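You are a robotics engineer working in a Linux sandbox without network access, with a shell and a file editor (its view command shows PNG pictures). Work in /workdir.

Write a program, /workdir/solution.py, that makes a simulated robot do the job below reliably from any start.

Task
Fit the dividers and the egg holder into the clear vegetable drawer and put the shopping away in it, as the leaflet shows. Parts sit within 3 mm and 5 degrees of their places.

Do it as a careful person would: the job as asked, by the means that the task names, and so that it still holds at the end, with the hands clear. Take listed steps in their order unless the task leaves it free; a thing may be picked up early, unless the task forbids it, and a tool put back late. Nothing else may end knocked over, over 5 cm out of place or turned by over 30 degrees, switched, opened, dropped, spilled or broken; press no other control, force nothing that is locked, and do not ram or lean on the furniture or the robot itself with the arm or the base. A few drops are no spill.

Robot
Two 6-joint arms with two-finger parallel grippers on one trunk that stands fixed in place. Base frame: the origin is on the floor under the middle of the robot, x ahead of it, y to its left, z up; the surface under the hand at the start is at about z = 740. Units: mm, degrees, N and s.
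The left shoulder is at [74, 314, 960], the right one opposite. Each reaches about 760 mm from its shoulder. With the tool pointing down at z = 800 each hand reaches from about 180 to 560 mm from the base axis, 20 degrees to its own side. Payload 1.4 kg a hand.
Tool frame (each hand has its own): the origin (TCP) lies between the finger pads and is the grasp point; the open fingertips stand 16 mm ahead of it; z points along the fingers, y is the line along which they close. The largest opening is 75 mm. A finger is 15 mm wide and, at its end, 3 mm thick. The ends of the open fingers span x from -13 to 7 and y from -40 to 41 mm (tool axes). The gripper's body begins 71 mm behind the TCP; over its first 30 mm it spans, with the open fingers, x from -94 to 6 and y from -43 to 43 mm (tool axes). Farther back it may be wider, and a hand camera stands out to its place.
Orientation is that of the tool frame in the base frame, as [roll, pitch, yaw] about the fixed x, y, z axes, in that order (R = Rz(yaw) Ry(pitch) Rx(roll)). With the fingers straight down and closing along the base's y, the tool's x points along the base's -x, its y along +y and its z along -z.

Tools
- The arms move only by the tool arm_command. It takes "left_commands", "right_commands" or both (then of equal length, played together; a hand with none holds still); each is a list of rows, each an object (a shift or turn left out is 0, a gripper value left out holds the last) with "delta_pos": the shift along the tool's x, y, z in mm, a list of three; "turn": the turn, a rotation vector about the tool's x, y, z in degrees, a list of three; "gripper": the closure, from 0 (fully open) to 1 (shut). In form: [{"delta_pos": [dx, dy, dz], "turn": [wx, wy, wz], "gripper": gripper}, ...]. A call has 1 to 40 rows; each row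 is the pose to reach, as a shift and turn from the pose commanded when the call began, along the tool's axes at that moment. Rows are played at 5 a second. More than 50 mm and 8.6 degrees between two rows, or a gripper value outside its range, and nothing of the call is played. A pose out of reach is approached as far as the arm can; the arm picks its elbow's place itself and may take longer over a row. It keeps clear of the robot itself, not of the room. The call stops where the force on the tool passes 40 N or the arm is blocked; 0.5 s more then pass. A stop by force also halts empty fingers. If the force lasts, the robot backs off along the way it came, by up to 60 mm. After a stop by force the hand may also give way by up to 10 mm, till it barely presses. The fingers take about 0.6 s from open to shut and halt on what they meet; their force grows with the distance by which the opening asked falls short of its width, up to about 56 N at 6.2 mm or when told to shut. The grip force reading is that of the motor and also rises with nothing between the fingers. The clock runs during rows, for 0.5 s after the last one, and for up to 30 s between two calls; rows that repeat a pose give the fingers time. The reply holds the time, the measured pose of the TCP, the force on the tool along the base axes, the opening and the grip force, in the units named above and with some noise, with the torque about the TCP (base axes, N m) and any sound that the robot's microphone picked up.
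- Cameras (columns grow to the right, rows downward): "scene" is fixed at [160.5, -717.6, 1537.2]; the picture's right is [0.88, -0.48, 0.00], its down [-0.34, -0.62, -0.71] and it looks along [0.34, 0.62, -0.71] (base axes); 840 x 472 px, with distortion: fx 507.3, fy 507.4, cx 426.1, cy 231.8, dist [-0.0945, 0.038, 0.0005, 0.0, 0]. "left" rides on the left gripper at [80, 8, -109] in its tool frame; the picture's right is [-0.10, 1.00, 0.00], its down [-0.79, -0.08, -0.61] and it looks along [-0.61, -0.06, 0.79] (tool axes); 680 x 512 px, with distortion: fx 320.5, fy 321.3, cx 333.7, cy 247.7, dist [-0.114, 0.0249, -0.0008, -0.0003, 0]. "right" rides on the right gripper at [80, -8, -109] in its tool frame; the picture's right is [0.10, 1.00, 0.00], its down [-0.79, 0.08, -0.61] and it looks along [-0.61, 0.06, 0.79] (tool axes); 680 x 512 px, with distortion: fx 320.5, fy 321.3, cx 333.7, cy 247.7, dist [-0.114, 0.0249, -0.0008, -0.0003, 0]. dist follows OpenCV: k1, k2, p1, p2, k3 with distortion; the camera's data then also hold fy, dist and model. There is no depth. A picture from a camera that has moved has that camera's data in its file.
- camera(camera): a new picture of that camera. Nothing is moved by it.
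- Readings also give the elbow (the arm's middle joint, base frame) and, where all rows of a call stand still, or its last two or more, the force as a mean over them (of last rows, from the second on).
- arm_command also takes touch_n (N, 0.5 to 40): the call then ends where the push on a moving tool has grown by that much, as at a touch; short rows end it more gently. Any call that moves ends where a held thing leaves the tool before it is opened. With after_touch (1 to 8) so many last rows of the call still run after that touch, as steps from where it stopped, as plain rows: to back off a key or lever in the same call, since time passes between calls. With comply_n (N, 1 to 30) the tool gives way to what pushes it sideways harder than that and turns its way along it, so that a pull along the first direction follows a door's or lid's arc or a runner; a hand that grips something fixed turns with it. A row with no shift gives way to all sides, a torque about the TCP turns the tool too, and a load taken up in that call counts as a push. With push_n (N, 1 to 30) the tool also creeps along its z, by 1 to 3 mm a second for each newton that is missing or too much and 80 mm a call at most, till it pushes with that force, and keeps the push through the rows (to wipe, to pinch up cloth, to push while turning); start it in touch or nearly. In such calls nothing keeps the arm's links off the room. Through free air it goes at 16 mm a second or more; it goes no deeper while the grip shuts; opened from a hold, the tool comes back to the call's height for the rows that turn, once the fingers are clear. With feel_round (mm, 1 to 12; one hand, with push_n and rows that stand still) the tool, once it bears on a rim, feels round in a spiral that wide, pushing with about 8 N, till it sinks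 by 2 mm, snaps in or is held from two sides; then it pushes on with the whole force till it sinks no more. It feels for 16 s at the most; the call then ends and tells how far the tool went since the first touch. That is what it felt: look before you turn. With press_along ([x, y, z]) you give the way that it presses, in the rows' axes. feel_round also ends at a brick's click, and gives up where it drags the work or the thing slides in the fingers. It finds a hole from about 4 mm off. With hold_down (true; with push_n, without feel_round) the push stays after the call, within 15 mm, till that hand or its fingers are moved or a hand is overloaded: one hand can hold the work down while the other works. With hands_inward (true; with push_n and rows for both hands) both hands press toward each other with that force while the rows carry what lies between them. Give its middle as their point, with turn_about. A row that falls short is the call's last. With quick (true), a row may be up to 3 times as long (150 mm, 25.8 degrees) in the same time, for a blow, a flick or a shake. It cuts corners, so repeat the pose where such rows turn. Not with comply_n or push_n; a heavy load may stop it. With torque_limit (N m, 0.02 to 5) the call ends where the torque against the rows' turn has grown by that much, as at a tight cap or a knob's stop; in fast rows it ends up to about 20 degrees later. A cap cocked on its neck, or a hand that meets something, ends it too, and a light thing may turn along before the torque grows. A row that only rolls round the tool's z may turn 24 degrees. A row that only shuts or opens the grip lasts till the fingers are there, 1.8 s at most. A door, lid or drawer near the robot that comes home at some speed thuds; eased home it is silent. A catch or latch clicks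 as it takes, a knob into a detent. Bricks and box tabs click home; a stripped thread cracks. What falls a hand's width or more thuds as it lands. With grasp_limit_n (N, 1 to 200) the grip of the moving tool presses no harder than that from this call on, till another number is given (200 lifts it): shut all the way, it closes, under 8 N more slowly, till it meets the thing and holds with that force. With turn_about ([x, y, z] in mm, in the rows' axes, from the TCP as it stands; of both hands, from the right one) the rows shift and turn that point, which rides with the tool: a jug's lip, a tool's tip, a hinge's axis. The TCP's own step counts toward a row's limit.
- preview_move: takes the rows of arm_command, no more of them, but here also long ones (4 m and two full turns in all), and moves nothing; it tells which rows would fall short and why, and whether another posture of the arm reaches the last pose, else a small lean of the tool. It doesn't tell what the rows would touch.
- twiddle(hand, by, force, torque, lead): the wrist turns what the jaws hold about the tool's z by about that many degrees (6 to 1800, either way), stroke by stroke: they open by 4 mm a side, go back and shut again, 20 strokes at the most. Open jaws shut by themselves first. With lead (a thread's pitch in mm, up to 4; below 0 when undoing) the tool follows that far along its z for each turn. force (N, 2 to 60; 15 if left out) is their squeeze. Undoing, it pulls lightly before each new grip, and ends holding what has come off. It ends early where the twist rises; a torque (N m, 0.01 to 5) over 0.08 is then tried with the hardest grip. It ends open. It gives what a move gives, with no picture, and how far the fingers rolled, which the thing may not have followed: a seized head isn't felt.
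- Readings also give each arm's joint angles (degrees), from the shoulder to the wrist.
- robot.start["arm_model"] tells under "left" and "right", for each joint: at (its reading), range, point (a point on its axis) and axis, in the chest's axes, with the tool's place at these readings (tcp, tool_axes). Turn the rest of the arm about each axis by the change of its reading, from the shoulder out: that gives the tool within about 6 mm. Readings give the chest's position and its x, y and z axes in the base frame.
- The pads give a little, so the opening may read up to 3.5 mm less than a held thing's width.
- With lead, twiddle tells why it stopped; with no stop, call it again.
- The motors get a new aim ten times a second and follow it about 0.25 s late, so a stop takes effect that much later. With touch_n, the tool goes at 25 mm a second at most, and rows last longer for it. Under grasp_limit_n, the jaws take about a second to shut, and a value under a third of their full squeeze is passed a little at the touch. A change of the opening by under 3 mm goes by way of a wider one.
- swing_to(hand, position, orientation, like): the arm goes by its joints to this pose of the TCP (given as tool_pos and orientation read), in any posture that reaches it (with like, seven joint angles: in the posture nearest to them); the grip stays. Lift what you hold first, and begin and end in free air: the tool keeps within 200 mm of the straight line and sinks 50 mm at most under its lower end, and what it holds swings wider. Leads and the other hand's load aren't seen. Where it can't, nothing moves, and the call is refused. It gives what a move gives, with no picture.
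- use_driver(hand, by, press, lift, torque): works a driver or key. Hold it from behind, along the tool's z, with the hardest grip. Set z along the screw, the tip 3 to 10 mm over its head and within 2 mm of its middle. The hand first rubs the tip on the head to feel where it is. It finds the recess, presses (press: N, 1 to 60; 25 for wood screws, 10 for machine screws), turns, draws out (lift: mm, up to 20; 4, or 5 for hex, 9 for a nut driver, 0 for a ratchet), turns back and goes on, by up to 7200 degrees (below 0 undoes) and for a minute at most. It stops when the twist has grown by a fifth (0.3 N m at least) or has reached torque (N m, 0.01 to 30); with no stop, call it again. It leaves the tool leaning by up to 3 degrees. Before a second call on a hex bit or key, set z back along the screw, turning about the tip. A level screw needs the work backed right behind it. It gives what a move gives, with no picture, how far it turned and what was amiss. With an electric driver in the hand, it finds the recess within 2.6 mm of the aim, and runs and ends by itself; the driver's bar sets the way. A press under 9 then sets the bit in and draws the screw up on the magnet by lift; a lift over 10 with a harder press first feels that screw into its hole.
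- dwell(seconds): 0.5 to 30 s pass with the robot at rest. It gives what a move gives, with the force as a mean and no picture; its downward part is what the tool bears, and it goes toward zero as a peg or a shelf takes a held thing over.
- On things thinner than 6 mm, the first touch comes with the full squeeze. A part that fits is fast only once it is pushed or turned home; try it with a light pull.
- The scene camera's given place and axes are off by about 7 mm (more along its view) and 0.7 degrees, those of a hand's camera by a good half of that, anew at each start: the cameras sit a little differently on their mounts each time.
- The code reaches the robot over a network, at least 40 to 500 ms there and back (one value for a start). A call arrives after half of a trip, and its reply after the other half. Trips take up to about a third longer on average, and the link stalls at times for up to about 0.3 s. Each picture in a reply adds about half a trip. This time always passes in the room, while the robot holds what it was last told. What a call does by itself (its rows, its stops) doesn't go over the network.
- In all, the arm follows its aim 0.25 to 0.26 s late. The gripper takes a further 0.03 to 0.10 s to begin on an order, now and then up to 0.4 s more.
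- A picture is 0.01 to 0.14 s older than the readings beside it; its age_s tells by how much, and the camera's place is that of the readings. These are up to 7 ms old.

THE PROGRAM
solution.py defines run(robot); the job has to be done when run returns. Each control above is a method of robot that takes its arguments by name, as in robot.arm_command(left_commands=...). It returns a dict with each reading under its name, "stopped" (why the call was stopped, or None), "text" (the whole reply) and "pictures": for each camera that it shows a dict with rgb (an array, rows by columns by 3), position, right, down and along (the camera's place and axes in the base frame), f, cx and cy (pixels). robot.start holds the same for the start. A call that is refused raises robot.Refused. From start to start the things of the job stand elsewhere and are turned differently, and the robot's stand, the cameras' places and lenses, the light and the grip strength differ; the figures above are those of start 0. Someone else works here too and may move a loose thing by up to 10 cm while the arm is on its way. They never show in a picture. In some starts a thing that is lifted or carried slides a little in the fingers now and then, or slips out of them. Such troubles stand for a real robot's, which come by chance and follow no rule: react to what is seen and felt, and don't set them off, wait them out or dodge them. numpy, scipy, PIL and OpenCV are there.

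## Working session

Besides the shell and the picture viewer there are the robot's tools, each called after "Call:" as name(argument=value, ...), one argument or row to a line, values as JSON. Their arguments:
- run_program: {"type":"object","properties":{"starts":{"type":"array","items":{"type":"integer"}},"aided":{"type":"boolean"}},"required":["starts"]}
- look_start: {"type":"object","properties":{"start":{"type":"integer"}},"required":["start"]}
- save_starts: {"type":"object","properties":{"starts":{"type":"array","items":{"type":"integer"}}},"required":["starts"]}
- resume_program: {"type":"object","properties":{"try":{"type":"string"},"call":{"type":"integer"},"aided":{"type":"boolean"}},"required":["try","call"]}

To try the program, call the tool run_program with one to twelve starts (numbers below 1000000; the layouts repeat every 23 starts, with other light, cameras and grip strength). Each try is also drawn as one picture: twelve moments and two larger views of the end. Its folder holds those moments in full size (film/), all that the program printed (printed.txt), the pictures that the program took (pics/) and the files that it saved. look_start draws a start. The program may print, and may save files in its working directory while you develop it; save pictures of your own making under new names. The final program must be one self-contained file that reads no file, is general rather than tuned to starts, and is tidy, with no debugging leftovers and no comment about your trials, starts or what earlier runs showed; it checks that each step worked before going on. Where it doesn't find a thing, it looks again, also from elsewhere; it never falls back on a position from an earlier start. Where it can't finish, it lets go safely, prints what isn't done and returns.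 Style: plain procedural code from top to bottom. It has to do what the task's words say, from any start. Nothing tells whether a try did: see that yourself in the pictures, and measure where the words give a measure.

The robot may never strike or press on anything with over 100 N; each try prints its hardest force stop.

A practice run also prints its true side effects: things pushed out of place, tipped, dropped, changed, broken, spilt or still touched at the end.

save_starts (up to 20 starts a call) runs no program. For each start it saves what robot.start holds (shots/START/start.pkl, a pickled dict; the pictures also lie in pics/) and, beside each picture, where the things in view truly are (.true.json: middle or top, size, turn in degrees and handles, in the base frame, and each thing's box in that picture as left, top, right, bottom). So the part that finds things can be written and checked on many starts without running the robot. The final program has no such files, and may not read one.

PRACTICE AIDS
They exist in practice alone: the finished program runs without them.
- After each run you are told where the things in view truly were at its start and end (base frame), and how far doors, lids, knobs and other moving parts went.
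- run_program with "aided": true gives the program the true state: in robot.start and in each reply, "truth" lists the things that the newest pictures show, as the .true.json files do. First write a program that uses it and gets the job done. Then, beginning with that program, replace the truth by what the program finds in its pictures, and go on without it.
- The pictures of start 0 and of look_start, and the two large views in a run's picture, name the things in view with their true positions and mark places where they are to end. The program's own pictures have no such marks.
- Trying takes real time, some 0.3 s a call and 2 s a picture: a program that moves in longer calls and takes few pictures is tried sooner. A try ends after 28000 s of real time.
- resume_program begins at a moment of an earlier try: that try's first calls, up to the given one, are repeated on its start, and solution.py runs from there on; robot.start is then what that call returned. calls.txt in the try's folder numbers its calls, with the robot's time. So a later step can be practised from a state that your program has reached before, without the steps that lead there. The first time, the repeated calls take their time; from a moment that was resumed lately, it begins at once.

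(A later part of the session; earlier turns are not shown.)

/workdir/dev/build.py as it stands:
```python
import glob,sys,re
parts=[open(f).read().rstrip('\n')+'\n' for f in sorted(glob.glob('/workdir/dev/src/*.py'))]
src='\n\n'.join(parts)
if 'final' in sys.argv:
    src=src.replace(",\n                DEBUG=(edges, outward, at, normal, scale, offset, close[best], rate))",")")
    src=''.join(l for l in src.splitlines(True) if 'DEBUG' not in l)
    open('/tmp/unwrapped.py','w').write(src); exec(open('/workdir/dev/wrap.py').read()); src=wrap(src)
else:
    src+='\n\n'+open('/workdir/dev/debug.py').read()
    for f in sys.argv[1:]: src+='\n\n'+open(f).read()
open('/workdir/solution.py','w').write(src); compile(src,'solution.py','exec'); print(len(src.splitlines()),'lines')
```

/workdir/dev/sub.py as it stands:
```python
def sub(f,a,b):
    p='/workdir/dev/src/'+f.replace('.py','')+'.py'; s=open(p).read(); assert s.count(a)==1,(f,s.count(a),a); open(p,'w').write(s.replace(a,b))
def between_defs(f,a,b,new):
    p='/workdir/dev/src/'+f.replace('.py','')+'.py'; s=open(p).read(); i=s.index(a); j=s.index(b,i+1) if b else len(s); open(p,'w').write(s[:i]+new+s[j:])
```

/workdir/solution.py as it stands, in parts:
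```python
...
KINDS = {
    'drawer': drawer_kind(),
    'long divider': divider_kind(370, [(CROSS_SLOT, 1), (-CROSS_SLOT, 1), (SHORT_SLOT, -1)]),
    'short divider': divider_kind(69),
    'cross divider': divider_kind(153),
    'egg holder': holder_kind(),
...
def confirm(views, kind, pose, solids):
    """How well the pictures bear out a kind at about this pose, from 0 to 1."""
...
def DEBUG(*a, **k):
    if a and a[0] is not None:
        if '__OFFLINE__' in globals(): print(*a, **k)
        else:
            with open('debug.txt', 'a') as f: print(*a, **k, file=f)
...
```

```bash
cd /workdir; grep -n "egg fits\|found egg\|>> mandarin\|SETBACK\|fell short" runs/039_start228/debug.txt runs/039_start224/debug.txt | cut -d: -f3- | cut -c1-170; sed -n '/>> long divider/,/>> short divider/p' runs/039_start228/debug.txt | cut -c1-200 | head -70
```

```text
>> mandarin 2 to drawer right cost 2.7 [2.1 0.3 0.1] at [ 732. -310.] grasp [-2.77 -0.52 25.76] tilt 50 call 321 view 131
>> mandarin 4 to drawer right cost 4.4 [3.3 0.  0.5] at [ 662. -191.] grasp [-6.82 -2.95 29.58] tilt 50 call 344 view 138
>> mandarin 1 to drawer right cost 9.8 [1.9 0.  6.1] at [ 582. -238.] grasp [-4.55 -0.8  32.83] tilt 20 call 363 view 145
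>> mandarin 2 to drawer left cost 6.1 [2.3 1.3 1.1] at [539.  79.] grasp [-3.03  3.58 32.78] tilt 21 call 380 view 150
>> mandarin 3 to drawer left cost 5.4 [1.2 0.4 2.5] at [ 277. -220.] grasp [-0.12  2.66 26.96] tilt 26 call 399 view 155
SETBACK the right arm stopped: stopped in row 10 (right hand): the held thing left the tool; the commanded pose is now the measured one
>> mandarin 2 to drawer right cost 2.7 [1.7 0.  0.5] at [ 674. -535.] grasp [-2.65  0.96 25.75] tilt 50 call 229 view 86
>> mandarin 1 to drawer right cost 3.1 [1.1 0.2 1.4] at [ 595. -418.] grasp [ 0.68  1.71 28.15] tilt 9 call 249 view 91
>> mandarin 4 to drawer right cost 3.5 [2.5 0.  0.6] at [ 399. -631.] grasp [-3.49  4.6  31.88] tilt 31 call 268 view 96
>> mandarin 3 to drawer right cost 4.2 [1.  0.1 2.1] at [ 401. -389.] grasp [ 0.91  1.8  27.99] tilt 7 call 284 view 101
>> long divider to drawer left cost 7.2 [3.8 1.2 0. ] at [359.  56.] grasp [20.27  0.   64.46] tilt 30 call 35 view 16
  v16 l: drar=0.70/2.0/168
  v17 l: drar=0.66/1.8/152
   at grasp, miss [ 0.03  0.29 -0.33 -0.12 -0.18 -0.18] opening 18.5
   gripped 6.8 miss [ 0.45  0.54  0.04 -0.12 -0.15 -0.82]
  strays {'cross divider 1': np.float64(0.23)}
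  v18 l: drar=0.81/1.9/258 !rad1=0.39/1.4/41
  v19 r: drar=0.70/2.0/114 lonr=0.60/2.0/148
   slid [ 1.92 -0.   -0.69 -0.04 -1.87  0.14] doubt [0.38 0.24 0.44 0.16 0.17 0.17] ['left', 'right'] True
  v20 r: drar=0.74/0.9/114 lonr=0.62/1.9/151 !egg6=0.36/0.3/14
   stage 88 off [-0.64 -1.09 -0.06 -0.64  0.79  0.53] doubt [0.38 0.4  0.41 0.16 0.17 0.18] True
  v21 r: drar=0.74/0.7/112 lonr=0.65/1.2/153 !egg6=0.41/0.4/13
   stage 72 off [-0.28  0.34 -0.13 -0.28  0.72 -0.43] doubt [0.38 0.41 0.41 0.15 0.16 0.17] True
  v22 r: drar=0.74/0.9/112 lonr=0.65/3.0/150 !egg6=0.38/0.3/12
   stage 45 off [ 0.16 -1.68 21.89  0.21 -3.68 16.34] doubt [0.39 0.43 0.43 0.15 0.18 0.17] True
AGAIN the long divider does not go down
  v23 l: drar=0.80/2.0/266 !rad1=0.29/1.0/35
  v24 r: drar=0.73/1.2/109 lonr=0.62/0.9/155
   slid [-0.44 -0.01 -0.31  0.02  0.04  0.08] doubt [0.37 0.24 0.41 0.15 0.16 0.15] ['left', 'right'] True
  v25 r: drar=0.75/0.6/109 lonr=0.63/1.2/152
   stage 88 off [ 1.75  1.13 -4.79  1.75  0.55 -3.89] doubt [0.38 0.4  0.39 0.15 0.16 0.17] True
  v26 r: drar=0.75/0.6/108 lonr=0.65/0.8/155
   stage 88 off [-0.1   0.11  2.46 -0.1  -0.11  1.36] doubt [0.38 0.4  0.38 0.15 0.15 0.16] True
  v27 r: drar=0.74/0.3/109 lonr=0.73/3.4/147
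   stage 72 off [-0.37  0.44 -2.4  -0.35  2.94  1.39] doubt [0.39 0.43 0.4  0.15 0.15 0.16] True
  v28 r: drar=0.74/0.4/109 lonr=0.61/4.5/148
   stage 72 off [ 0.11 -0.45 -1.33  0.11  0.34 -2.27] doubt [0.38 0.4  0.39 0.14 0.16 0.16] True
  v29 r: drar=0.74/0.6/112 lonr=0.67/3.2/148 !egg6=0.41/0.2/9
   stage 45 off [-0.34 -4.03 21.05 -0.33 -5.97 18.46] doubt [0.39 0.43 0.42 0.14 0.16 0.16] True
AGAIN the long divider does not go down
  v30 l: drar=0.81/1.2/267 !rad1=0.28/0.5/33
  v31 r: drar=0.74/0.6/108 lonr=0.60/0.9/151
   slid [ 0.04 -0.01  0.05  0.03 -0.05  0.11] doubt [0.37 0.23 0.4  0.14 0.15 0.13] ['left', 'right'] True
  v32 r: drar=0.75/0.8/112 lonr=0.63/2.0/150
   stage 88 off [ 0.26 -0.18 -6.2   0.26  0.21 -5.61] doubt [0.37 0.4  0.39 0.15 0.15 0.15] True
  v33 r: drar=0.74/0.8/112 lonr=0.65/0.9/156 !egg3=0.42/0.2/22
   stage 88 off [ 0.92  1.29 -1.29  0.92  1.72 -0.46] doubt [0.37 0.39 0.37 0.14 0.15 0.15] True
  v34 r: drar=0.75/0.6/115 lonr=0.65/1.5/155
   stage 88 off [ 0.35 -0.57 -2.39  0.35 -1.26 -1.3 ] doubt [0.37 0.39 0.37 0.14 0.15 0.15] True
  v35 r: drar=0.75/0.5/115 lonr=0.67/2.2/146 !egg3=0.42/0.2/22
   stage 72 off [ 0.42  0.59 -1.86  0.42  0.79 -2.05] doubt [0.39 0.42 0.4  0.14 0.16 0.15] True
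  v36 r: drar=0.75/0.7/116 lonr=0.72/2.8/145
   stage 45 off [ 0.17 -1.56 19.15  0.2  -3.79 15.86] doubt [0.39 0.42 0.41 0.14 0.15 0.15] True
AGAIN the long divider does not go down
  v37 l: drar=0.81/0.8/265 !rad1=0.31/0.5/36
  v38 r: drar=0.62/0.9/125 lonr=0.67/1.3/129
   slid [-1.12  0.02 -0.61  0.03 -0.05  0.03] doubt [0.39 0.23 0.48 0.13 0.16 0.12] ['left', 'right'] True
  v39 r: drar=0.62/0.8/126 lonr=0.66/2.1/131
   stage 88 off [-1.1  -2.96 -0.28 -1.1  -1.39  1.01] doubt [0.39 0.37 0.44 0.14 0.16 0.14] True
  v40 r: drar=0.61/0.7/124 lonr=0.60/2.0/134
   stage 88 off [-1.86 -1.91 -1.28 -1.86  0.56 -0.49] doubt [0.39 0.38 0.42 0.13 0.15 0.14] True
  v41 r: drar=0.62/0.5/124 lonr=0.67/2.6/136
   stage 88 off [ 0.08 -0.86  0.5   0.08  0.29  1.32] doubt [0.39 0.36 0.4  0.13 0.15 0.13] True
  v42 r: drar=0.62/0.7/126 lonr=0.72/0.7/128
   stage 72 off [ 0.48 -0.85  0.19  0.48  0.62 -0.28] doubt [0.41 0.4  0.44 0.14 0.17 0.14] True
  v43 r: drar=0.52/1.1/169 lonr=0.74/2.4/104
   stage 45 off [ 0.26  2.12 -2.21  0.27  2.88 -3.32] doubt [0.57 0.43 0.49 0.14 0.19 0.14] True
  v44 r: drar=0.52/1.1/170 lonr=0.74/2.2/106
   stage 45 off [-0.86  1.47  1.06 -0.86  2.36  0.57] doubt [0.49 0.4  0.48 0.13 0.19 0.14] True
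  v45 r: drar=0.53/1.2/172 lonr=0.74/1.9/105
   stage 45 off [-0.85  0.87  0.1  -0.85  2.15  0.12] doubt [0.47 0.39 0.47 0.13 0.19 0.14] True
  v46 r: drar=0.54/1.2/174 lonr=0.75/0.8/109
   stage 45 off [-0.69  0.88 -0.92 -0.69  2.17 -0.45] doubt [0.49 0.38 0.47 0.13 0.19 0.14] True
   at release, miss [ 6.31  3.16 -9.89 -0.2  -0.21  0.11]
AGAIN the long divider does not go down
  v47 l: drar=0.82/2.9/262 !rad1=0.33/0.7/29
  strays {'long divider': np.float64(0.64)}
  v48 r: drar=0.60/2.6/129 lonr=0.76/4.4/136
   slid [ 1.61 -0.05 -3.4  -0.68  0.71  0.49] doubt [0.38 0.27 0.43 0.18 0.16 0.15] ['left', 'right'] True
  v49 r: drar=0.60/0.9/130 lonr=0.62/3.0/136
```

```bash
cd /workdir; python3 dev/build.py final && python3 dev/lint.py; cp solution.py dev/final_d.py; rm -rf dev/src_final_d; cp -r dev/src dev/src_final_d; grep -c "DEBUG\|truth" solution.py; awk 'length>120' solution.py | wc -l; diff dev/final_c.py solution.py; free -m
```

```text
2568 lines
long lines Counter({120: 4})
[]
0
0
109a110,111
> # The plate and the two posts that bear the arms: middle, half size, radius of the upright edges and of the others.
> STAND = np.array([(0, 0, 762, 166, 415, 100, 0, 0), *((60, 300 * side, 930, 65, 65, 80, 65, 0) for side in (1, -1))])
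1272a1275,1281
> def stand_room(hand, q):
>     """For a stack of postures: how far the hand stays from the robot's own stand."""
>     balls = np.vstack([hand_balls(FULL_OPEN)[:-len(BODY_BALLS):15], BODY_BALLS[::2]])
>     points = carry(forward(hand, q), balls[:, :3])
>     return np.min([(solid_distance(row, points - row[:3]) - balls[:, 3]).min(1) for row in STAND], 0)
> 
> 
1285a1295,1298
>     near = np.flatnonzero((cost < limit) & (tools[:, 0, 3] < 400))
>     if len(near):
>         room = [stand_room(hand, joints_for(hand, moved(tools[near], up * Z))) for up in (0, lift[near, None])]
>         cost[near] += tight(np.minimum(*room) / 2 - 3)
1464c1477
<     """For a stack of postures: the room to the table, the things and other balls (the other arm)."""
---
>     """For a stack of postures: the room to the table, the things, the stand and other balls (the other arm)."""
1466c1479
<     room = clearance(np.tile(np.eye(4), (len(q), 1, 1)), balls, obstacles(), 40)
---
>     room = np.minimum(clearance(np.tile(np.eye(4), (len(q), 1, 1)), balls, obstacles(), 40), stand_room(hand, q))
1710c1723,1724
<     if reply['stopped']:
---
>     behind = norm(to_six(inverse(tools[-1]) @ read_pose(reply, hand)) * (1, 1, 1, 4, 4, 4))
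>     if reply['stopped'] or behind > 60:
1714c1728
<         raise Setback('the %s arm stopped: %s' % (hand, reply['stopped']))
---
>         raise Setback('the %s arm stopped: %s' % (hand, reply['stopped'] or 'it fell short'))
1746a1761,1762
>     if miss(hand, true_tool(hand, q)) > 30:
>         raise Setback('the %s arm fell short' % hand)
1787c1803,1804
<     """After a stop the commanded pose is unknown; this sets it to where the arm stands."""
---
>     """Rows count from the commanded pose, which shifts at a stop and, unannounced, where the arm falls short.
>     This sets it to the aim again."""
1984a2002,2013
> def fit_egg(name, views):
>     """Chooses how an egg lies. On the table it rests on either end or on its side; it may also lean on something."""
>     middle, solids = (where(name) @ middle_of(name))[:3, 3], solids_around(name)
>     other_way, spot = shift(0, 0, 54) @ spin(X, 180.0), on_table(*middle[:2])
>     guesses = [(pose, (9, 9, 0), 0.03) for pose in (where(name), where(name) @ other_way)]
>     guesses += [(spot, (1, 1, 0), 0), (spot @ other_way, (1, 1, 0), 0.02)]
>     guesses += [(pose, (9, 1, 0), 0) for pose in spot @ toppled(name, 99.0, np.arange(0, 360, 30.0))]
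>     poses = [refine(views, name, pose, solids, turns) for pose, turns, _ in guesses]
>     scores = [confirm(views, KINDS['egg'], pose, solids) - guess[2] for pose, guess in zip(poses, guesses)]
>     set_thing(name, None, poses[np.argmax(scores)], [5, 5, 0.3, 0, 0, 0])
> 
> 
1986,2000c2015,2025
<     """Only a view from its side tells an egg's pointed end from the blunt one. Returns that view, if any."""
<     middle = (where(name) @ middle_of(name))[:3, 3]
<     view = peek(robot, middle, 250, 0, axis=where(name)[:3, 2])
<     if view is None:
<         return []
<     track(view)
<     find([name], views + [view], haunts(name, middle[None], 20), None, True)
<     solids, spread = solids_around(name), adjoint(middle_of(name)) * (3, 3, 3, 8, 8, 0)
<     poses = [where(name), where(name) @ shift(0, 0, 54) @ spin(X, 180.0)]
<     fits = [fit_outline(view, KINDS['egg'], view['pose'], pose, solids, np.zeros(6), spread @ spread.T)
<             for pose in poses]
<     from_side = abs(unit(middle - view['pose'][:3, 3]) @ poses[0][:3, 2]) < 0.66
<     if from_side and all(fits) and fits[1]['support'] > fits[0]['support'] + 0.04:
<         set_thing(name, None, refine(views + [view], name, poses[1], solids, (9, 9, 0)), [5, 5, 0.3, 0, 0, 0])
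<     return [view]
---
>     """Only a view from its side tells an egg's pointed end from the blunt one. Adds such views."""
>     for _ in range(3):
>         middle = (where(name) @ middle_of(name))[:3, 3]
>         view = peek(robot, middle, 250, 0, axis=where(name)[:3, 2])
>         if view is None:
>             return
>         track(view)
>         views.append(view)
>         fit_egg(name, views[-5:])
>         if abs(unit(middle - view['pose'][:3, 3]) @ where(name)[:3, 2]) < 0.6:
>             return
2018,2020c2043,2044
<             thing['has toppled'] = thing.get('has toppled') or is_toppled(name)
<             if sort_of(name) == 'egg' and thing['has toppled']:
<                 views += tell_ends(robot, name, views)
---
>             if sort_of(name) == 'egg':
>                 tell_ends(robot, name, views)
2084a2109
>     resync(robot, hand)
               total        used        free      shared  buff/cache   available
Mem:            3984         453        3363          13         432        3531
Swap:              0           0           0
```

```bash
cd /workdir; python3 - <<'E'
exec(open('/workdir/dev/sub.py').read())
sub('70_survey','(pose, (9, 9, 0), 0.03)','(pose, (9, 9, 0), 0.95)')
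sub('70_survey','[(spot, (1, 1, 0), 0), (spot @ other_way, (1, 1, 0), 0.02)]','[(spot, (1, 1, 0), 1), (spot @ other_way, (1, 1, 0), 0.97)]')
sub('70_survey','(pose, (9, 1, 0), 0) for','(pose, (9, 1, 0), 1) for')
sub('70_survey',"scores = [confirm(views, KINDS['egg'], pose, solids) - guess[2] for pose, guess in zip(poses, guesses)]","scores = [confirm(views, KINDS['egg'], pose, solids) * odds for pose, (_, _, odds) in zip(poses, guesses)]")
E
OMP_NUM_THREADS=1 timeout 25 python3 dev/t48.py 0 2>&1 | head -5 | cut -c1-130; python3 dev/build.py final && python3 dev/lint.py; cp solution.py dev/final_d.py; rm -rf dev/src_final_d; cp -r dev/src dev/src_final_d
```

```text
4_start218 1 3 true 99 logged 97 first 95 | 0.61(t98,151) 0.58(t96,151) 0.44(t99,-11) 0.42(t98,-177) 0.42(t98,-53) 0.40(t98,115) 0
4_start218 1 3 true 2 logged 2 first 0 | 0.72(t1,72) 0.69(t3,42) 0.47(t179,-124) 0.46(t171,-161) 0.45(t99,-2) 0.41(t98,-178) 0.8s
4_start218 6 3 true 9 logged 5 first 0 | 0.66(t1,-29) 0.65(t12,-12) 0.47(t98,-10) 0.47(t179,138) 0.46(t166,130) 0.44(t98,176) 0.6s
4_start218 5 3 true 9 logged 10 first 10 | 0.67(t10,-29) 0.65(t2,-44) 0.46(t179,148) 0.45(t165,-179) 0.40(t99,-2) 0.40(t98,176) 0.
4_start219 4 3 true 99 logged 94 first 97 | 0.60(t97,-7) 0.60(t97,-7) 0.58(t93,-8) 0.47(t63,178) 0.44(t1,-91) 0.43(t98,149) 0.7s
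2568 lines
long lines Counter({120: 4})
[]
```

Call:
run_program(
  starts=[229,230,231,233,234,235,236,238,239,240],
)

```text
start 229: the program ran to its end; ended at 1386 s after 782 calls; force stops 0; side effects: none; picture: runs/040_start229/film.png
truly, at the start (base frame, mm): vegetable drawer middle [552.0, 8.0, 782.0], turned -83.0 degrees; long divider middle [347.0, -7.0, 780.0], turned -90.0 degrees; cross divider middle [305.0, 128.0, 780.0], turned -90.0 degrees; cross divider middle [305.0, -142.0, 780.0], turned -90.0 degrees; short divider middle [305.0, -7.0, 780.0], turned -90.0 degrees; egg holder middle [413.0, 314.0, 765.0], turned -3.0 degrees; brown egg middle [536.0, 275.0, 779.0], turned -91.0 degrees; brown egg middle [600.0, 493.0, 768.0], turned 36.0 degrees; brown egg middle [426.0, 455.0, 768.0], turned 137.0 degrees; brown egg middle [712.0, 266.0, 768.0], turned 53.0 degrees; brown egg middle [603.0, 340.0, 779.0], turned -91.0 degrees; brown egg middle [531.0, 488.0, 768.0], turned -179.0 degrees; mandarin middle [472.0, -393.0, 760.0], turned -15.0 degrees; mandarin middle [793.0, -273.0, 760.0], turned 46.0 degrees; mandarin middle [583.0, -268.0, 760.0], turned -46.0 degrees; mandarin middle [704.0, -274.0, 760.0], turned -85.0 degrees
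truly, at the end (base frame, mm): vegetable drawer middle [552.0, 8.0, 782.0], turned -83.0 degrees; long divider middle [599.0, 15.0, 779.0], turned -83.0 degrees; cross divider middle [513.0, 68.0, 779.0], turned 7.0 degrees; cross divider middle [527.0, -56.0, 779.0], turned -173.0 degrees; short divider middle [645.0, -31.0, 779.0], turned -174.0 degrees; egg holder middle [504.0, 129.0, 769.0], turned -83.0 degrees; brown egg middle [461.0, 97.0, 781.0], turned -158.0 degrees; brown egg middle [508.0, 103.0, 782.0], turned -60.0 degrees; brown egg middle [554.0, 108.0, 782.0], turned 61.0 degrees; brown egg middle [545.0, 161.0, 782.0], turned 87.0 degrees; brown egg middle [502.0, 156.0, 782.0], turned 173.0 degrees; brown egg middle [456.0, 148.0, 781.0], turned -20.0 degrees; mandarin middle [501.0, -28.0, 764.0], turned 93.0 degrees; mandarin middle [570.0, -21.0, 764.0], turned 76.0 degrees; mandarin middle [483.0, 25.0, 764.0], turned 72.0 degrees; mandarin middle [549.0, 26.0, 764.0], turned -36.0 degrees
setback with the egg: the left arm stopped: stopped in row 9 (left hand): the held thing left the tool; the commanded pose is now the measured one
setback with the mandarin: the right arm stopped: stopped in row 6 (right hand): the held thing left the tool; the commanded pose is now the measured one
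everything is in its place

start 230: the program ran to its end; ended at 1030 s after 622 calls; force stops 0; side effects: none; picture: runs/040_start230/film.png
truly, at the start (base frame, mm): vegetable drawer middle [522.0, 68.0, 782.0], turned -90.0 degrees; long divider middle [355.0, 47.0, 780.0], turned -89.0 degrees; cross divider middle [311.0, 181.0, 780.0], turned -89.0 degrees; cross divider middle [314.0, -89.0, 780.0], turned -89.0 degrees; short divider middle [313.0, 46.0, 780.0], turned -89.0 degrees; egg holder middle [443.0, 421.0, 765.0], turned 0.0 degrees; brown egg middle [546.0, 316.0, 779.0], turned -90.0 degrees; brown egg middle [545.0, 382.0, 779.0], turned -90.0 degrees; brown egg middle [589.0, 547.0, 768.0], turned 158.0 degrees; brown egg middle [708.0, 357.0, 768.0], turned 96.0 degrees; brown egg middle [717.0, 465.0, 768.0], turned -116.0 degrees; brown egg middle [511.0, 534.0, 768.0], turned -73.0 degrees; mandarin middle [682.0, -177.0, 760.0], turned -107.0 degrees; mandarin middle [713.0, -300.0, 760.0], turned -121.0 degrees; mandarin middle [571.0, -192.0, 760.0], turned 54.0 degrees; mandarin middle [617.0, -324.0, 760.0], turned 144.0 degrees
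truly, at the end (base frame, mm): vegetable drawer middle [522.0, 68.0, 782.0], turned -90.0 degrees; long divider middle [569.0, 70.0, 779.0], turned -90.0 degrees; cross divider middle [488.0, 7.0, 779.0], turned 1.0 degrees; cross divider middle [490.0, 132.0, 779.0], turned 0.0 degrees; short divider middle [607.0, 17.0, 779.0], turned -1.0 degrees; egg holder middle [490.0, 194.0, 769.0], turned -90.0 degrees; brown egg middle [442.0, 221.0, 782.0], turned 13.0 degrees; brown egg middle [537.0, 221.0, 781.0], turned -74.0 degrees; brown egg middle [490.0, 220.0, 782.0], turned -145.0 degrees; brown egg middle [490.0, 169.0, 782.0], turned 38.0 degrees; brown egg middle [538.0, 167.0, 783.0], turned -155.0 degrees; brown egg middle [442.0, 167.0, 782.0], turned 176.0 degrees; mandarin middle [457.0, 93.0, 764.0], turned -37.0 degrees; mandarin middle [525.0, 87.0, 764.0], turned -51.0 degrees; mandarin middle [533.0, 37.0, 764.0], turned 55.0 degrees; mandarin middle [468.0, 40.0, 764.0], turned -126.0 degrees
everything is in its place

start 231: the program ran to its end; ended at 1639 s after 965 calls; force stops 0; side effects: none; picture: runs/040_start231/film.png
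truly, at the start (base frame, mm): vegetable drawer middle [473.0, -38.0, 782.0], turned -90.0 degrees; long divider middle [289.0, -39.0, 780.0], turned -93.0 degrees; cross divider middle [253.0, 98.0, 780.0], turned -93.0 degrees; cross divider middle [240.0, -172.0, 780.0], turned -93.0 degrees; short divider middle [247.0, -37.0, 780.0], turned -93.0 degrees; egg holder middle [357.0, 304.0, 765.0], turned 174.0 degrees; brown egg middle [466.0, 222.0, 779.0], turned -92.0 degrees; brown egg middle [656.0, 318.0, 768.0], turned 91.0 degrees; brown egg middle [488.0, 442.0, 768.0], turned -142.0 degrees; brown egg middle [645.0, -31.0, 768.0], turned -1.0 degrees; brown egg middle [660.0, 250.0, 768.0], turned 121.0 degrees; brown egg middle [572.0, 436.0, 768.0], turned -32.0 degrees; mandarin middle [635.0, -541.0, 760.0], turned -63.0 degrees; mandarin middle [504.0, -565.0, 760.0], turned -158.0 degrees; mandarin middle [632.0, -298.0, 760.0], turned 65.0 degrees; mandarin middle [382.0, -472.0, 760.0], turned -167.0 degrees
truly, at the end (base frame, mm): vegetable drawer middle [473.0, -38.0, 782.0], turned -90.0 degrees; long divider middle [522.0, -39.0, 779.0], turned -90.0 degrees; cross divider middle [439.0, -102.0, 779.0], turned 180.0 degrees; cross divider middle [441.0, 24.0, 779.0], turned 180.0 degrees; short divider middle [561.0, -90.0, 779.0], turned -179.0 degrees; egg holder middle [440.0, 87.0, 769.0], turned 89.0 degrees; brown egg middle [393.0, 60.0, 781.0], turned -166.0 degrees; brown egg middle [487.0, 114.0, 782.0], turned 165.0 degrees; brown egg middle [486.0, 60.0, 782.0], turned 166.0 degrees; brown egg middle [394.0, 114.0, 781.0], turned -46.0 degrees; brown egg middle [440.0, 60.0, 782.0], turned 45.0 degrees; brown egg middle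 [441.0, 114.0, 781.0], turned -136.0 degrees; mandarin middle [477.0, -11.0, 764.0], turned 17.0 degrees; mandarin middle [475.0, -68.0, 764.0], turned -119.0 degrees; mandarin middle [408.0, -12.0, 764.0], turned 175.0 degrees; mandarin middle [411.0, -66.0, 764.0], turned 24.0 degrees
setback with the egg: the egg 6 is not where it was
everything is in its place

start 233: the program ran to its end; ended at 1241 s after 685 calls; force stops 0; side effects: none; picture: runs/040_start233/film.png
truly, at the start (base frame, mm): vegetable drawer middle [483.0, -40.0, 782.0], turned -96.0 degrees; long divider middle [302.0, -85.0, 780.0], turned -93.0 degrees; cross divider middle [267.0, 52.0, 780.0], turned -93.0 degrees; cross divider middle [253.0, -218.0, 780.0], turned -93.0 degrees; short divider middle [260.0, -83.0, 780.0], turned -93.0 degrees; egg holder middle [391.0, 335.0, 765.0], turned 0.0 degrees; brown egg middle [512.0, 215.0, 779.0], turned -86.0 degrees; brown egg middle [516.0, 455.0, 768.0], turned -122.0 degrees; brown egg middle [601.0, 429.0, 768.0], turned -114.0 degrees; brown egg middle [664.0, 268.0, 768.0], turned -64.0 degrees; brown egg middle [574.0, 285.0, 779.0], turned -86.0 degrees; brown egg middle [569.0, 351.0, 779.0], turned -86.0 degrees; mandarin middle [477.0, -460.0, 760.0], turned 173.0 degrees; mandarin middle [562.0, -384.0, 760.0], turned -30.0 degrees; mandarin middle [414.0, -310.0, 760.0], turned -156.0 degrees; mandarin middle [258.0, -350.0, 760.0], turned 106.0 degrees
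truly, at the end (base frame, mm): vegetable drawer middle [480.0, -41.0, 782.0], turned -96.0 degrees; long divider middle [529.0, -46.0, 779.0], turned -96.0 degrees; cross divider middle [442.0, -99.0, 779.0], turned 174.0 degrees; cross divider middle [455.0, 25.0, 779.0], turned 174.0 degrees; short divider middle [560.0, -101.0, 779.0], turned 174.0 degrees; egg holder middle [462.0, 85.0, 769.0], turned -96.0 degrees; brown egg middle [418.0, 117.0, 783.0], turned 22.0 degrees; brown egg middle [505.0, 54.0, 782.0], turned -172.0 degrees; brown egg middle [465.0, 113.0, 782.0], turned 135.0 degrees; brown egg middle [459.0, 59.0, 781.0], turned -141.0 degrees; brown egg middle [412.0, 63.0, 783.0], turned 177.0 degrees; brown egg middle [511.0, 107.0, 783.0], turned -67.0 degrees; mandarin middle [415.0, -12.0, 764.0], turned -33.0 degrees; mandarin middle [477.0, -68.0, 764.0], turned -16.0 degrees; mandarin middle [485.0, -12.0, 764.0], turned -43.0 degrees; mandarin middle [405.0, -64.0, 764.0], turned 131.0 degrees
again: the long divider does not go down
everything is in its place

start 234: the program ran to its end; ended at 1931 s after 1089 calls; force stops 0; side effects: none; picture: runs/040_start234/film.png
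truly, at the start (base frame, mm): vegetable drawer middle [520.0, 64.0, 782.0], turned -84.0 degrees; long divider middle [318.0, 34.0, 780.0], turned -96.0 degrees; cross divider middle [292.0, 173.0, 780.0], turned -96.0 degrees; cross divider middle [261.0, -96.0, 780.0], turned -96.0 degrees; short divider middle [276.0, 39.0, 780.0], turned -96.0 degrees; egg holder middle [390.0, 363.0, 765.0], turned -9.0 degrees; brown egg middle [425.0, 534.0, 768.0], turned 97.0 degrees; brown egg middle [502.0, 390.0, 779.0], turned -90.0 degrees; brown egg middle [617.0, 537.0, 768.0], turned 118.0 degrees; brown egg middle [568.0, 324.0, 779.0], turned -90.0 degrees; brown egg middle [642.0, 400.0, 768.0], turned -24.0 degrees; brown egg middle [642.0, 316.0, 768.0], turned 66.0 degrees; mandarin middle [548.0, -191.0, 760.0], turned -88.0 degrees; mandarin middle [607.0, -265.0, 760.0], turned 104.0 degrees; mandarin middle [490.0, -269.0, 760.0], turned -12.0 degrees; mandarin middle [720.0, -327.0, 760.0], turned -37.0 degrees
truly, at the end (base frame, mm): vegetable drawer middle [520.0, 64.0, 782.0], turned -83.0 degrees; long divider middle [567.0, 68.0, 779.0], turned -84.0 degrees; cross divider middle [493.0, -2.0, 779.0], turned -174.0 degrees; cross divider middle [481.0, 122.0, 779.0], turned 6.0 degrees; short divider middle [612.0, 22.0, 779.0], turned -172.0 degrees; egg holder middle [474.0, 186.0, 769.0], turned -83.0 degrees; brown egg middle [517.0, 219.0, 781.0], turned 112.0 degrees; brown egg middle [424.0, 208.0, 781.0], turned -8.0 degrees; brown egg middle [478.0, 157.0, 782.0], turned 16.0 degrees; brown egg middle [430.0, 154.0, 781.0], turned 172.0 degrees; brown egg middle [470.0, 213.0, 781.0], turned 22.0 degrees; brown egg middle [522.0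, 166.0, 782.0], turned 58.0 degrees; mandarin middle [525.0, 39.0, 764.0], turned -72.0 degrees; mandarin middle [448.0, 86.0, 764.0], turned -130.0 degrees; mandarin middle [459.0, 30.0, 764.0], turned 104.0 degrees; mandarin middle [522.0, 94.0, 764.0], turned 28.0 degrees
setback with the long divider: the left arm stopped: stopped in row 10 (left hand): the held thing left the tool; the commanded pose is now the measured one
everything is in its place

start 235: the program ran to its end; ended at 1404 s after 808 calls; force stops 0; side effects: none; picture: runs/040_start235/film.png
truly, at the start (base frame, mm): vegetable drawer middle [517.0, -48.0, 782.0], turned -89.0 degrees; long divider middle [345.0, -77.0, 780.0], turned -91.0 degrees; cross divider middle [305.0, 58.0, 780.0], turned -91.0 degrees; cross divider middle [301.0, -212.0, 780.0], turned -91.0 degrees; short divider middle [303.0, -77.0, 780.0], turned -91.0 degrees; egg holder middle [437.0, 309.0, 765.0], turned 1.0 degrees; brown egg middle [565.0, 432.0, 768.0], turned -108.0 degrees; brown egg middle [548.0, 274.0, 779.0], turned -94.0 degrees; brown egg middle [425.0, 422.0, 768.0], turned 178.0 degrees; brown egg middle [609.0, 204.0, 779.0], turned -94.0 degrees; brown egg middle [614.0, 269.0, 779.0], turned -94.0 degrees; brown egg middle [707.0, 355.0, 768.0], turned 133.0 degrees; mandarin middle [421.0, -463.0, 760.0], turned -141.0 degrees; mandarin middle [613.0, -449.0, 760.0], turned 13.0 degrees; mandarin middle [520.0, -564.0, 760.0], turned -79.0 degrees; mandarin middle [353.0, -349.0, 760.0], turned -93.0 degrees
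truly, at the end (base frame, mm): vegetable drawer middle [517.0, -48.0, 782.0], turned -90.0 degrees; long divider middle [566.0, -48.0, 779.0], turned -90.0 degrees; cross divider middle [483.0, -110.0, 779.0], turned -179.0 degrees; cross divider middle [483.0, 15.0, 779.0], turned -180.0 degrees; short divider middle [604.0, -99.0, 779.0], turned -179.0 degrees; egg holder middle [483.0, 77.0, 769.0], turned -90.0 degrees; brown egg middle [436.0, 50.0, 783.0], turned 154.0 degrees; brown egg middle [436.0, 104.0, 781.0], turned -15.0 degrees; brown egg middle [530.0, 104.0, 781.0], turned 105.0 degrees; brown egg middle [483.0, 105.0, 782.0], turned -167.0 degrees; brown egg middle [529.0, 50.0, 782.0], turned -55.0 degrees; brown egg middle [483.0, 51.0, 782.0], turned 37.0 degrees; mandarin middle [446.0, -19.0, 764.0], turned -30.0 degrees; mandarin middle [518.0, -19.0, 764.0], turned 94.0 degrees; mandarin middle [517.0, -77.0, 764.0], turned -47.0 degrees; mandarin middle [448.0, -76.0, 764.0], turned -32.0 degrees
again: the long divider does not go down
setback with the egg: the left arm stopped: stopped in row 8 (left hand): the held thing left the tool; the commanded pose is now the measured one
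setback with the radish: the radish 1 is not where it was
everything is in its place

start 236: the program ran to its end; ended at 1450 s after 880 calls; force stops 0; side effects: none; picture: runs/040_start236/film.png
truly, at the start (base frame, mm): vegetable drawer middle [533.0, -149.0, 782.0], turned -97.0 degrees; long divider middle [343.0, -134.0, 780.0], turned -87.0 degrees; cross divider middle [294.0, -1.0, 780.0], turned -87.0 degrees; cross divider middle [308.0, -271.0, 780.0], turned -87.0 degrees; short divider middle [301.0, -136.0, 780.0], turned -87.0 degrees; egg holder middle [447.0, 271.0, 765.0], turned 179.0 degrees; brown egg middle [693.0, 111.0, 768.0], turned -49.0 degrees; brown egg middle [552.0, 190.0, 779.0], turned -90.0 degrees; brown egg middle [552.0, 256.0, 779.0], turned -90.0 degrees; brown egg middle [714.0, 254.0, 768.0], turned 41.0 degrees; brown egg middle [474.0, 122.0, 768.0], turned 109.0 degrees; brown egg middle [584.0, 337.0, 768.0], turned -93.0 degrees; mandarin middle [556.0, -413.0, 760.0], turned 156.0 degrees; mandarin middle [764.0, -542.0, 760.0], turned -168.0 degrees; mandarin middle [505.0, -610.0, 760.0], turned -74.0 degrees; mandarin middle [642.0, -653.0, 760.0], turned -161.0 degrees
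truly, at the end (base frame, mm): vegetable drawer middle [533.0, -149.0, 782.0], turned -97.0 degrees; long divider middle [581.0, -155.0, 779.0], turned -97.0 degrees; cross divider middle [493.0, -207.0, 779.0], turned 173.0 degrees; cross divider middle [510.0, -82.0, 779.0], turned 173.0 degrees; short divider middle [613.0, -212.0, 779.0], turned 172.0 degrees; egg holder middle [516.0, -19.0, 769.0], turned -97.0 degrees; brown egg middle [513.0, -47.0, 782.0], turned -142.0 degrees; brown egg middle [466.0, -40.0, 783.0], turned -128.0 degrees; brown egg middle [473.0, 14.0, 781.0], turned -22.0 degrees; brown egg middle [559.0, -52.0, 782.0], turned 39.0 degrees; brown egg middle [565.0, 2.0, 782.0], turned 100.0 degrees; brown egg middle [520.0, 8.0, 782.0], turned -163.0 degrees; mandarin middle [472.0, -111.0, 764.0], turned -92.0 degrees; mandarin middle [465.0, -169.0, 764.0], turned 25.0 degrees; mandarin middle [536.0, -180.0, 764.0], turned 147.0 degrees; mandarin middle [540.0, -129.0, 764.0], turned -60.0 degrees
setback with the mandarin: the right arm stopped: stopped in row 9 (right hand): the held thing left the tool; the commanded pose is now the measured one
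setback with the radish: not where it was: radish 1
everything is in its place

start 238: the program ran to its end; ended at 1064 s after 677 calls; force stops 0; side effects: none; picture: runs/040_start238/film.png
truly, at the start (base frame, mm): vegetable drawer middle [519.0, 29.0, 782.0], turned -87.0 degrees; long divider middle [355.0, 50.0, 780.0], turned -90.0 degrees; cross divider middle [313.0, 185.0, 780.0], turned -90.0 degrees; cross divider middle [313.0, -85.0, 780.0], turned -90.0 degrees; short divider middle [313.0, 50.0, 780.0], turned -90.0 degrees; egg holder middle [420.0, 421.0, 765.0], turned 2.0 degrees; brown egg middle [603.0, 550.0, 768.0], turned 79.0 degrees; brown egg middle [456.0, 299.0, 768.0], turned -56.0 degrees; brown egg middle [703.0, 303.0, 768.0], turned -78.0 degrees; brown egg middle [607.0, 304.0, 779.0], turned -91.0 degrees; brown egg middle [703.0, 483.0, 768.0], turned 98.0 degrees; brown egg middle [470.0, 541.0, 768.0], turned -170.0 degrees; mandarin middle [773.0, -286.0, 760.0], turned -100.0 degrees; mandarin middle [654.0, -256.0, 760.0], turned 142.0 degrees; mandarin middle [650.0, -360.0, 760.0], turned -61.0 degrees; mandarin middle [477.0, -225.0, 760.0], turned 69.0 degrees
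truly, at the end (base frame, mm): vegetable drawer middle [519.0, 29.0, 782.0], turned -87.0 degrees; long divider middle [567.0, 32.0, 779.0], turned -87.0 degrees; cross divider middle [488.0, -34.0, 779.0], turned -177.0 degrees; cross divider middle [484.0, 90.0, 779.0], turned 3.0 degrees; short divider middle [609.0, -18.0, 779.0], turned -178.0 degrees; egg holder middle [481.0, 153.0, 769.0], turned -87.0 degrees; brown egg middle [527.0, 128.0, 782.0], turned 33.0 degrees; brown egg middle [432.0, 177.0, 782.0], turned 9.0 degrees; brown egg middle [479.0, 179.0, 782.0], turned -12.0 degrees; brown egg middle [525.0, 182.0, 782.0], turned -63.0 degrees; brown egg middle [482.0, 126.0, 782.0], turned -12.0 degrees; brown egg middle [435.0, 123.0, 781.0], turned 78.0 degrees; mandarin middle [520.0, 50.0, 764.0], turned -39.0 degrees; mandarin middle [449.0, 54.0, 764.0], turned -125.0 degrees; mandarin middle [451.0, -4.0, 764.0], turned 78.0 degrees; mandarin middle [522.0, -3.0, 764.0], turned 62.0 degrees
setback with the egg: the left arm stopped: stopped in row 10 (left hand): the held thing left the tool; the commanded pose is now the measured one
setback with the rice cake: the right arm stopped: stopped in row 9 (right hand): the held thing left the tool; the commanded pose is now the measured one
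everything is in its place

start 239: the program ran to its end; ended at 1109 s after 693 calls; force stops 0; side effects: none; picture: runs/040_start239/film.png
truly, at the start (base frame, mm): vegetable drawer middle [494.0, -106.0, 782.0], turned -98.0 degrees; long divider middle [286.0, -78.0, 780.0], turned -88.0 degrees; cross divider middle [240.0, 55.0, 780.0], turned -88.0 degrees; cross divider middle [247.0, -215.0, 780.0], turned -88.0 degrees; short divider middle [244.0, -80.0, 780.0], turned -88.0 degrees; egg holder middle [383.0, 238.0, 765.0], turned -6.0 degrees; brown egg middle [495.0, 174.0, 779.0], turned -89.0 degrees; brown egg middle [413.0, 387.0, 768.0], turned -115.0 degrees; brown egg middle [493.0, 306.0, 779.0], turned -89.0 degrees; brown egg middle [666.0, 223.0, 768.0], turned 118.0 degrees; brown egg middle [619.0, 388.0, 768.0], turned -39.0 degrees; brown egg middle [524.0, 393.0, 768.0], turned 172.0 degrees; mandarin middle [644.0, -358.0, 760.0], turned -96.0 degrees; mandarin middle [698.0, -456.0, 760.0], turned -54.0 degrees; mandarin middle [572.0, -605.0, 760.0], turned -31.0 degrees; mandarin middle [556.0, -438.0, 760.0], turned -144.0 degrees
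truly, at the end (base frame, mm): vegetable drawer middle [494.0, -106.0, 782.0], turned -98.0 degrees; long divider middle [543.0, -112.0, 779.0], turned -98.0 degrees; cross divider middle [453.0, -162.0, 779.0], turned 172.0 degrees; cross divider middle [471.0, -39.0, 779.0], turned 172.0 degrees; short divider middle [573.0, -170.0, 779.0], turned 172.0 degrees; egg holder middle [481.0, 23.0, 769.0], turned 82.0 degrees; brown egg middle [523.0, -10.0, 782.0], turned -112.0 degrees; brown egg middle [531.0, 43.0, 783.0], turned -156.0 degrees; brown egg middle [438.0, 57.0, 782.0], turned -23.0 degrees; brown egg middle [477.0, -2.0, 782.0], turned 34.0 degrees; brown egg middle [485.0, 50.0, 782.0], turned -144.0 degrees; brown egg middle [431.0, 3.0, 781.0], turned 66.0 degrees; mandarin middle [484.0, -135.0, 764.0], turned 164.0 degrees; mandarin middle [499.0, -85.0, 764.0], turned 35.0 degrees; mandarin middle [429.0, -74.0, 764.0], turned 109.0 degrees; mandarin middle [420.0, -127.0, 764.0], turned 48.0 degrees
everything is in its place

start 240: the program ran to its end; ended at 1279 s after 812 calls; force stops 0; side effects: none; picture: runs/040_start240/film.png
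truly, at the start (base frame, mm): vegetable drawer middle [470.0, -119.0, 782.0], turned -88.0 degrees; long divider middle [281.0, -100.0, 780.0], turned -90.0 degrees; cross divider middle [240.0, 35.0, 780.0], turned -90.0 degrees; cross divider middle [238.0, -235.0, 780.0], turned -90.0 degrees; short divider middle [239.0, -100.0, 780.0], turned -90.0 degrees; egg holder middle [382.0, 258.0, 765.0], turned -177.0 degrees; brown egg middle [502.0, 174.0, 779.0], turned -90.0 degrees; brown egg middle [502.0, 240.0, 779.0], turned -90.0 degrees; brown egg middle [432.0, 137.0, 768.0], turned -76.0 degrees; brown egg middle [667.0, 308.0, 768.0], turned 120.0 degrees; brown egg middle [434.0, 385.0, 768.0], turned -99.0 degrees; brown egg middle [646.0, 205.0, 768.0], turned 175.0 degrees; mandarin middle [685.0, -480.0, 760.0], turned -35.0 degrees; mandarin middle [592.0, -417.0, 760.0], turned -81.0 degrees; mandarin middle [456.0, -373.0, 760.0], turned 83.0 degrees; mandarin middle [286.0, -589.0, 760.0], turned 137.0 degrees
truly, at the end (base frame, mm): vegetable drawer middle [470.0, -119.0, 782.0], turned -88.0 degrees; long divider middle [518.0, -116.0, 779.0], turned -88.0 degrees; cross divider middle [439.0, -182.0, 779.0], turned -178.0 degrees; cross divider middle [437.0, -57.0, 779.0], turned -178.0 degrees; short divider middle [559.0, -168.0, 779.0], turned -180.0 degrees; egg holder middle [434.0, 6.0, 769.0], turned -88.0 degrees; brown egg middle [433.0, 33.0, 783.0], turned 121.0 degrees; brown egg middle [388.0, -22.0, 781.0], turned -163.0 degrees; brown egg middle [481.0, -20.0, 782.0], turned -83.0 degrees; brown egg middle [479.0, 34.0, 782.0], turned 49.0 degrees; brown egg middle [386.0, 32.0, 781.0], turned -44.0 degrees; brown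 egg middle [435.0, -20.0, 782.0], turned 108.0 degrees; mandarin middle [405.0, -99.0, 764.0], turned 92.0 degrees; mandarin middle [469.0, -147.0, 764.0], turned -80.0 degrees; mandarin middle [471.0, -90.0, 764.0], turned 65.0 degrees; mandarin middle [401.0, -150.0, 764.0], turned -12.0 degrees
setback with the egg: the egg 5 is not where it was
setback with the egg: the egg 5 is not where it was
again: the mandarin 3 does not go down
everything is in its place
```

```bash
cd /workdir; cmp solution.py dev/final_d.py && cmp solution.py runs/040_start240/solution.py && echo same; cat dev/ends.py; grep -n "^RACK_PLACES\|^SEATS\|def seats_of" -A14 dev/src/55_places.py | head -60; python3 dev/ends.py 040
```

```text
same
# python3 dev/ends.py RUN -> view/a.png: last review pictures (left-hand and right-hand) of each start
import sys,glob,cv2,os,numpy as np
ims=[]
for d in sorted(glob.glob('/workdir/runs/%s_start*'%sys.argv[1])):
    fs=sorted((f for f in glob.glob(d+"/pics/*") if f.endswith("g")),key=lambda f:int(os.path.basename(f).split("_")[0]))
    r=[f for f in fs if 'right' in f][-int(sys.argv[2]) if len(sys.argv)>2 else -1]
    im=cv2.imread(r)[:300]; im=cv2.resize(im,None,fx=.8,fy=.8,interpolation=cv2.INTER_AREA); cv2.putText(im,d.split('start')[1],(5,20),0,.7,(255,255,0),2); ims.append(im)
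while len(ims)%3: ims.append(0*ims[0])
cv2.imwrite('/workdir/view/a.png',np.vstack([np.hstack(ims[i:i+3]) for i in range(0,len(ims),3)]))
25:def seats_of(name):
26-    """The poses in which things of this sort are to end, and the thing whose frame they are in."""
27-    sort = sort_of(name)
28-    if sort == 'long divider':
29-        return 'drawer', (shift(LONG_SLOT, 0, FLOOR) @ spin(Z, 90.0))[None]
30-    if sort in ('short divider', 'cross divider'):
31-        side, slots = (1, [SHORT_SLOT]) if sort == 'short divider' else (-1, [CROSS_SLOT, -CROSS_SLOT])
32-        seats = []
33-        for slot in slots:
34-            at_wall = np.array([side * INNER_X, slot])
35-            at_long = carry(relative('long divider', 'drawer'), np.array([[slot, -2 * side, 0]]))[0, :2]
36-            turn = np.degrees(np.arctan2(*(side * (at_wall - at_long))[::-1]))
37-            seats.append(shift(*(at_wall + at_long) / 2, FLOOR) @ spin(Z, turn))
38-        return 'drawer', np.array(seats)
39-    if sort == 'egg holder':
```

View /workdir/view/a.png

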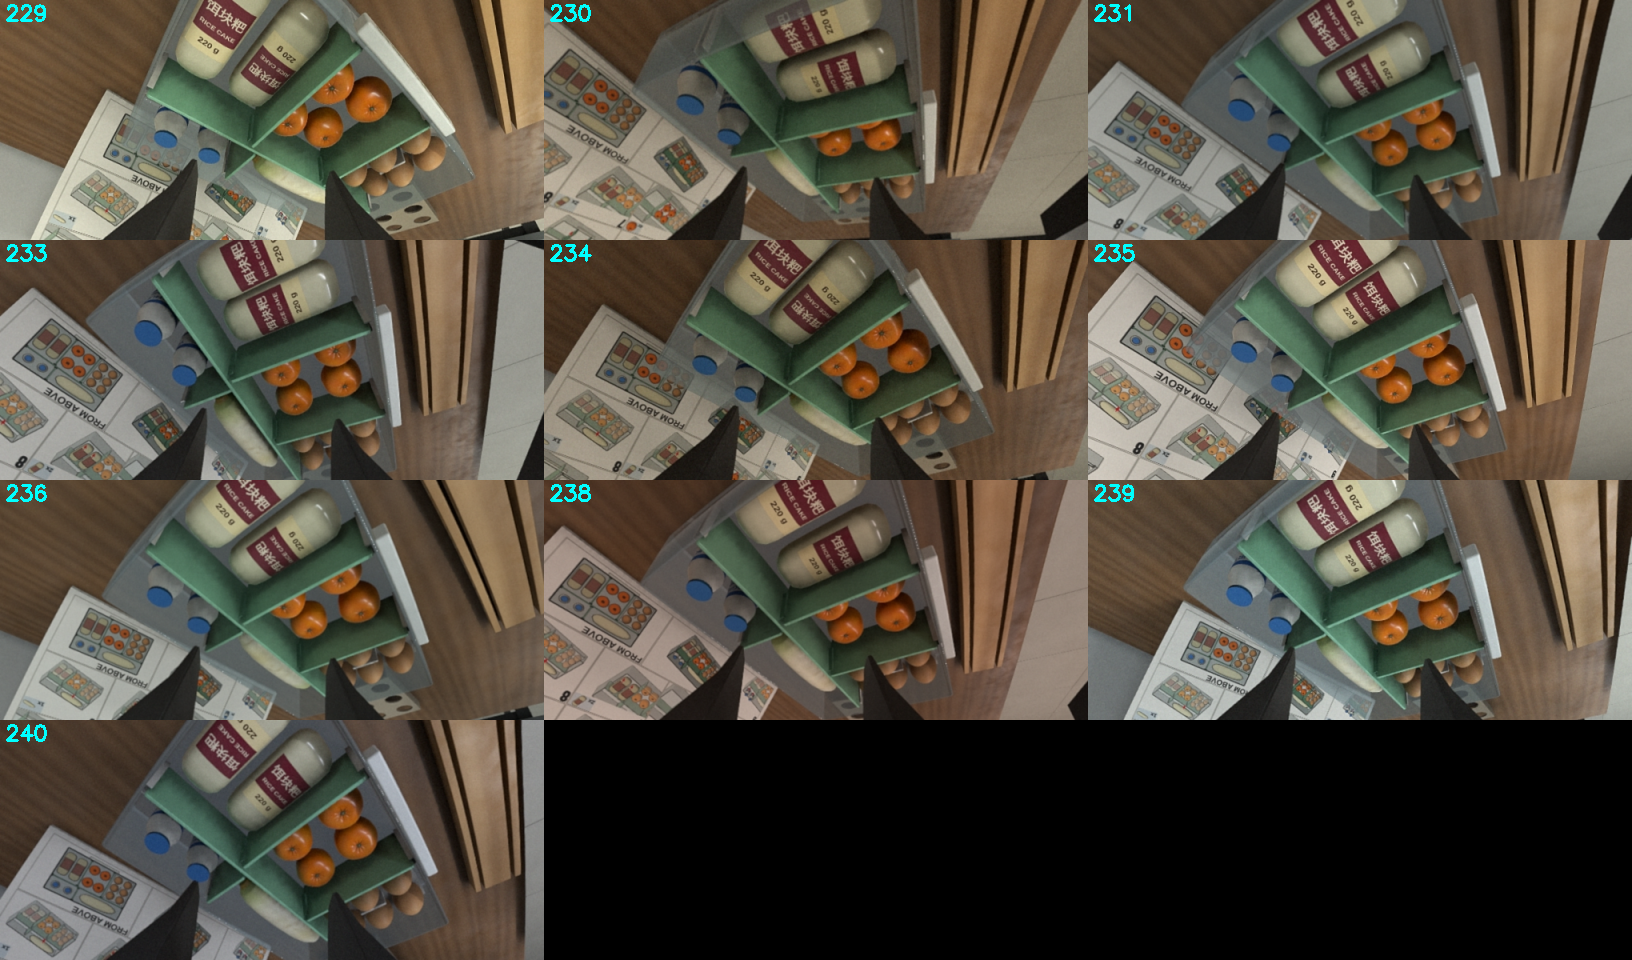

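```bash
cd /workdir && cmp solution.py dev/final_d.py && echo same && wc -l solution.py && python -m py_compile solution.py && echo compiles; ls; ls -d */040* 2>/dev/null; find . -maxdepth 3 -name '*040*' | head
```

```text
same
2568 solution.py
compiles
__pycache__
dev
pics
runs
shots
solution.py
start0
view
runs/040_start229
runs/040_start230
runs/040_start231
runs/040_start233
runs/040_start234
runs/040_start235
runs/040_start236
runs/040_start238
runs/040_start239
runs/040_start240
./runs/040_start240
./runs/040_start236
./runs/040_start238
./runs/040_start229
./runs/040_start235
./runs/040_start234
./runs/040_start230
./runs/040_start231
./runs/040_start239
./runs/040_start233
```

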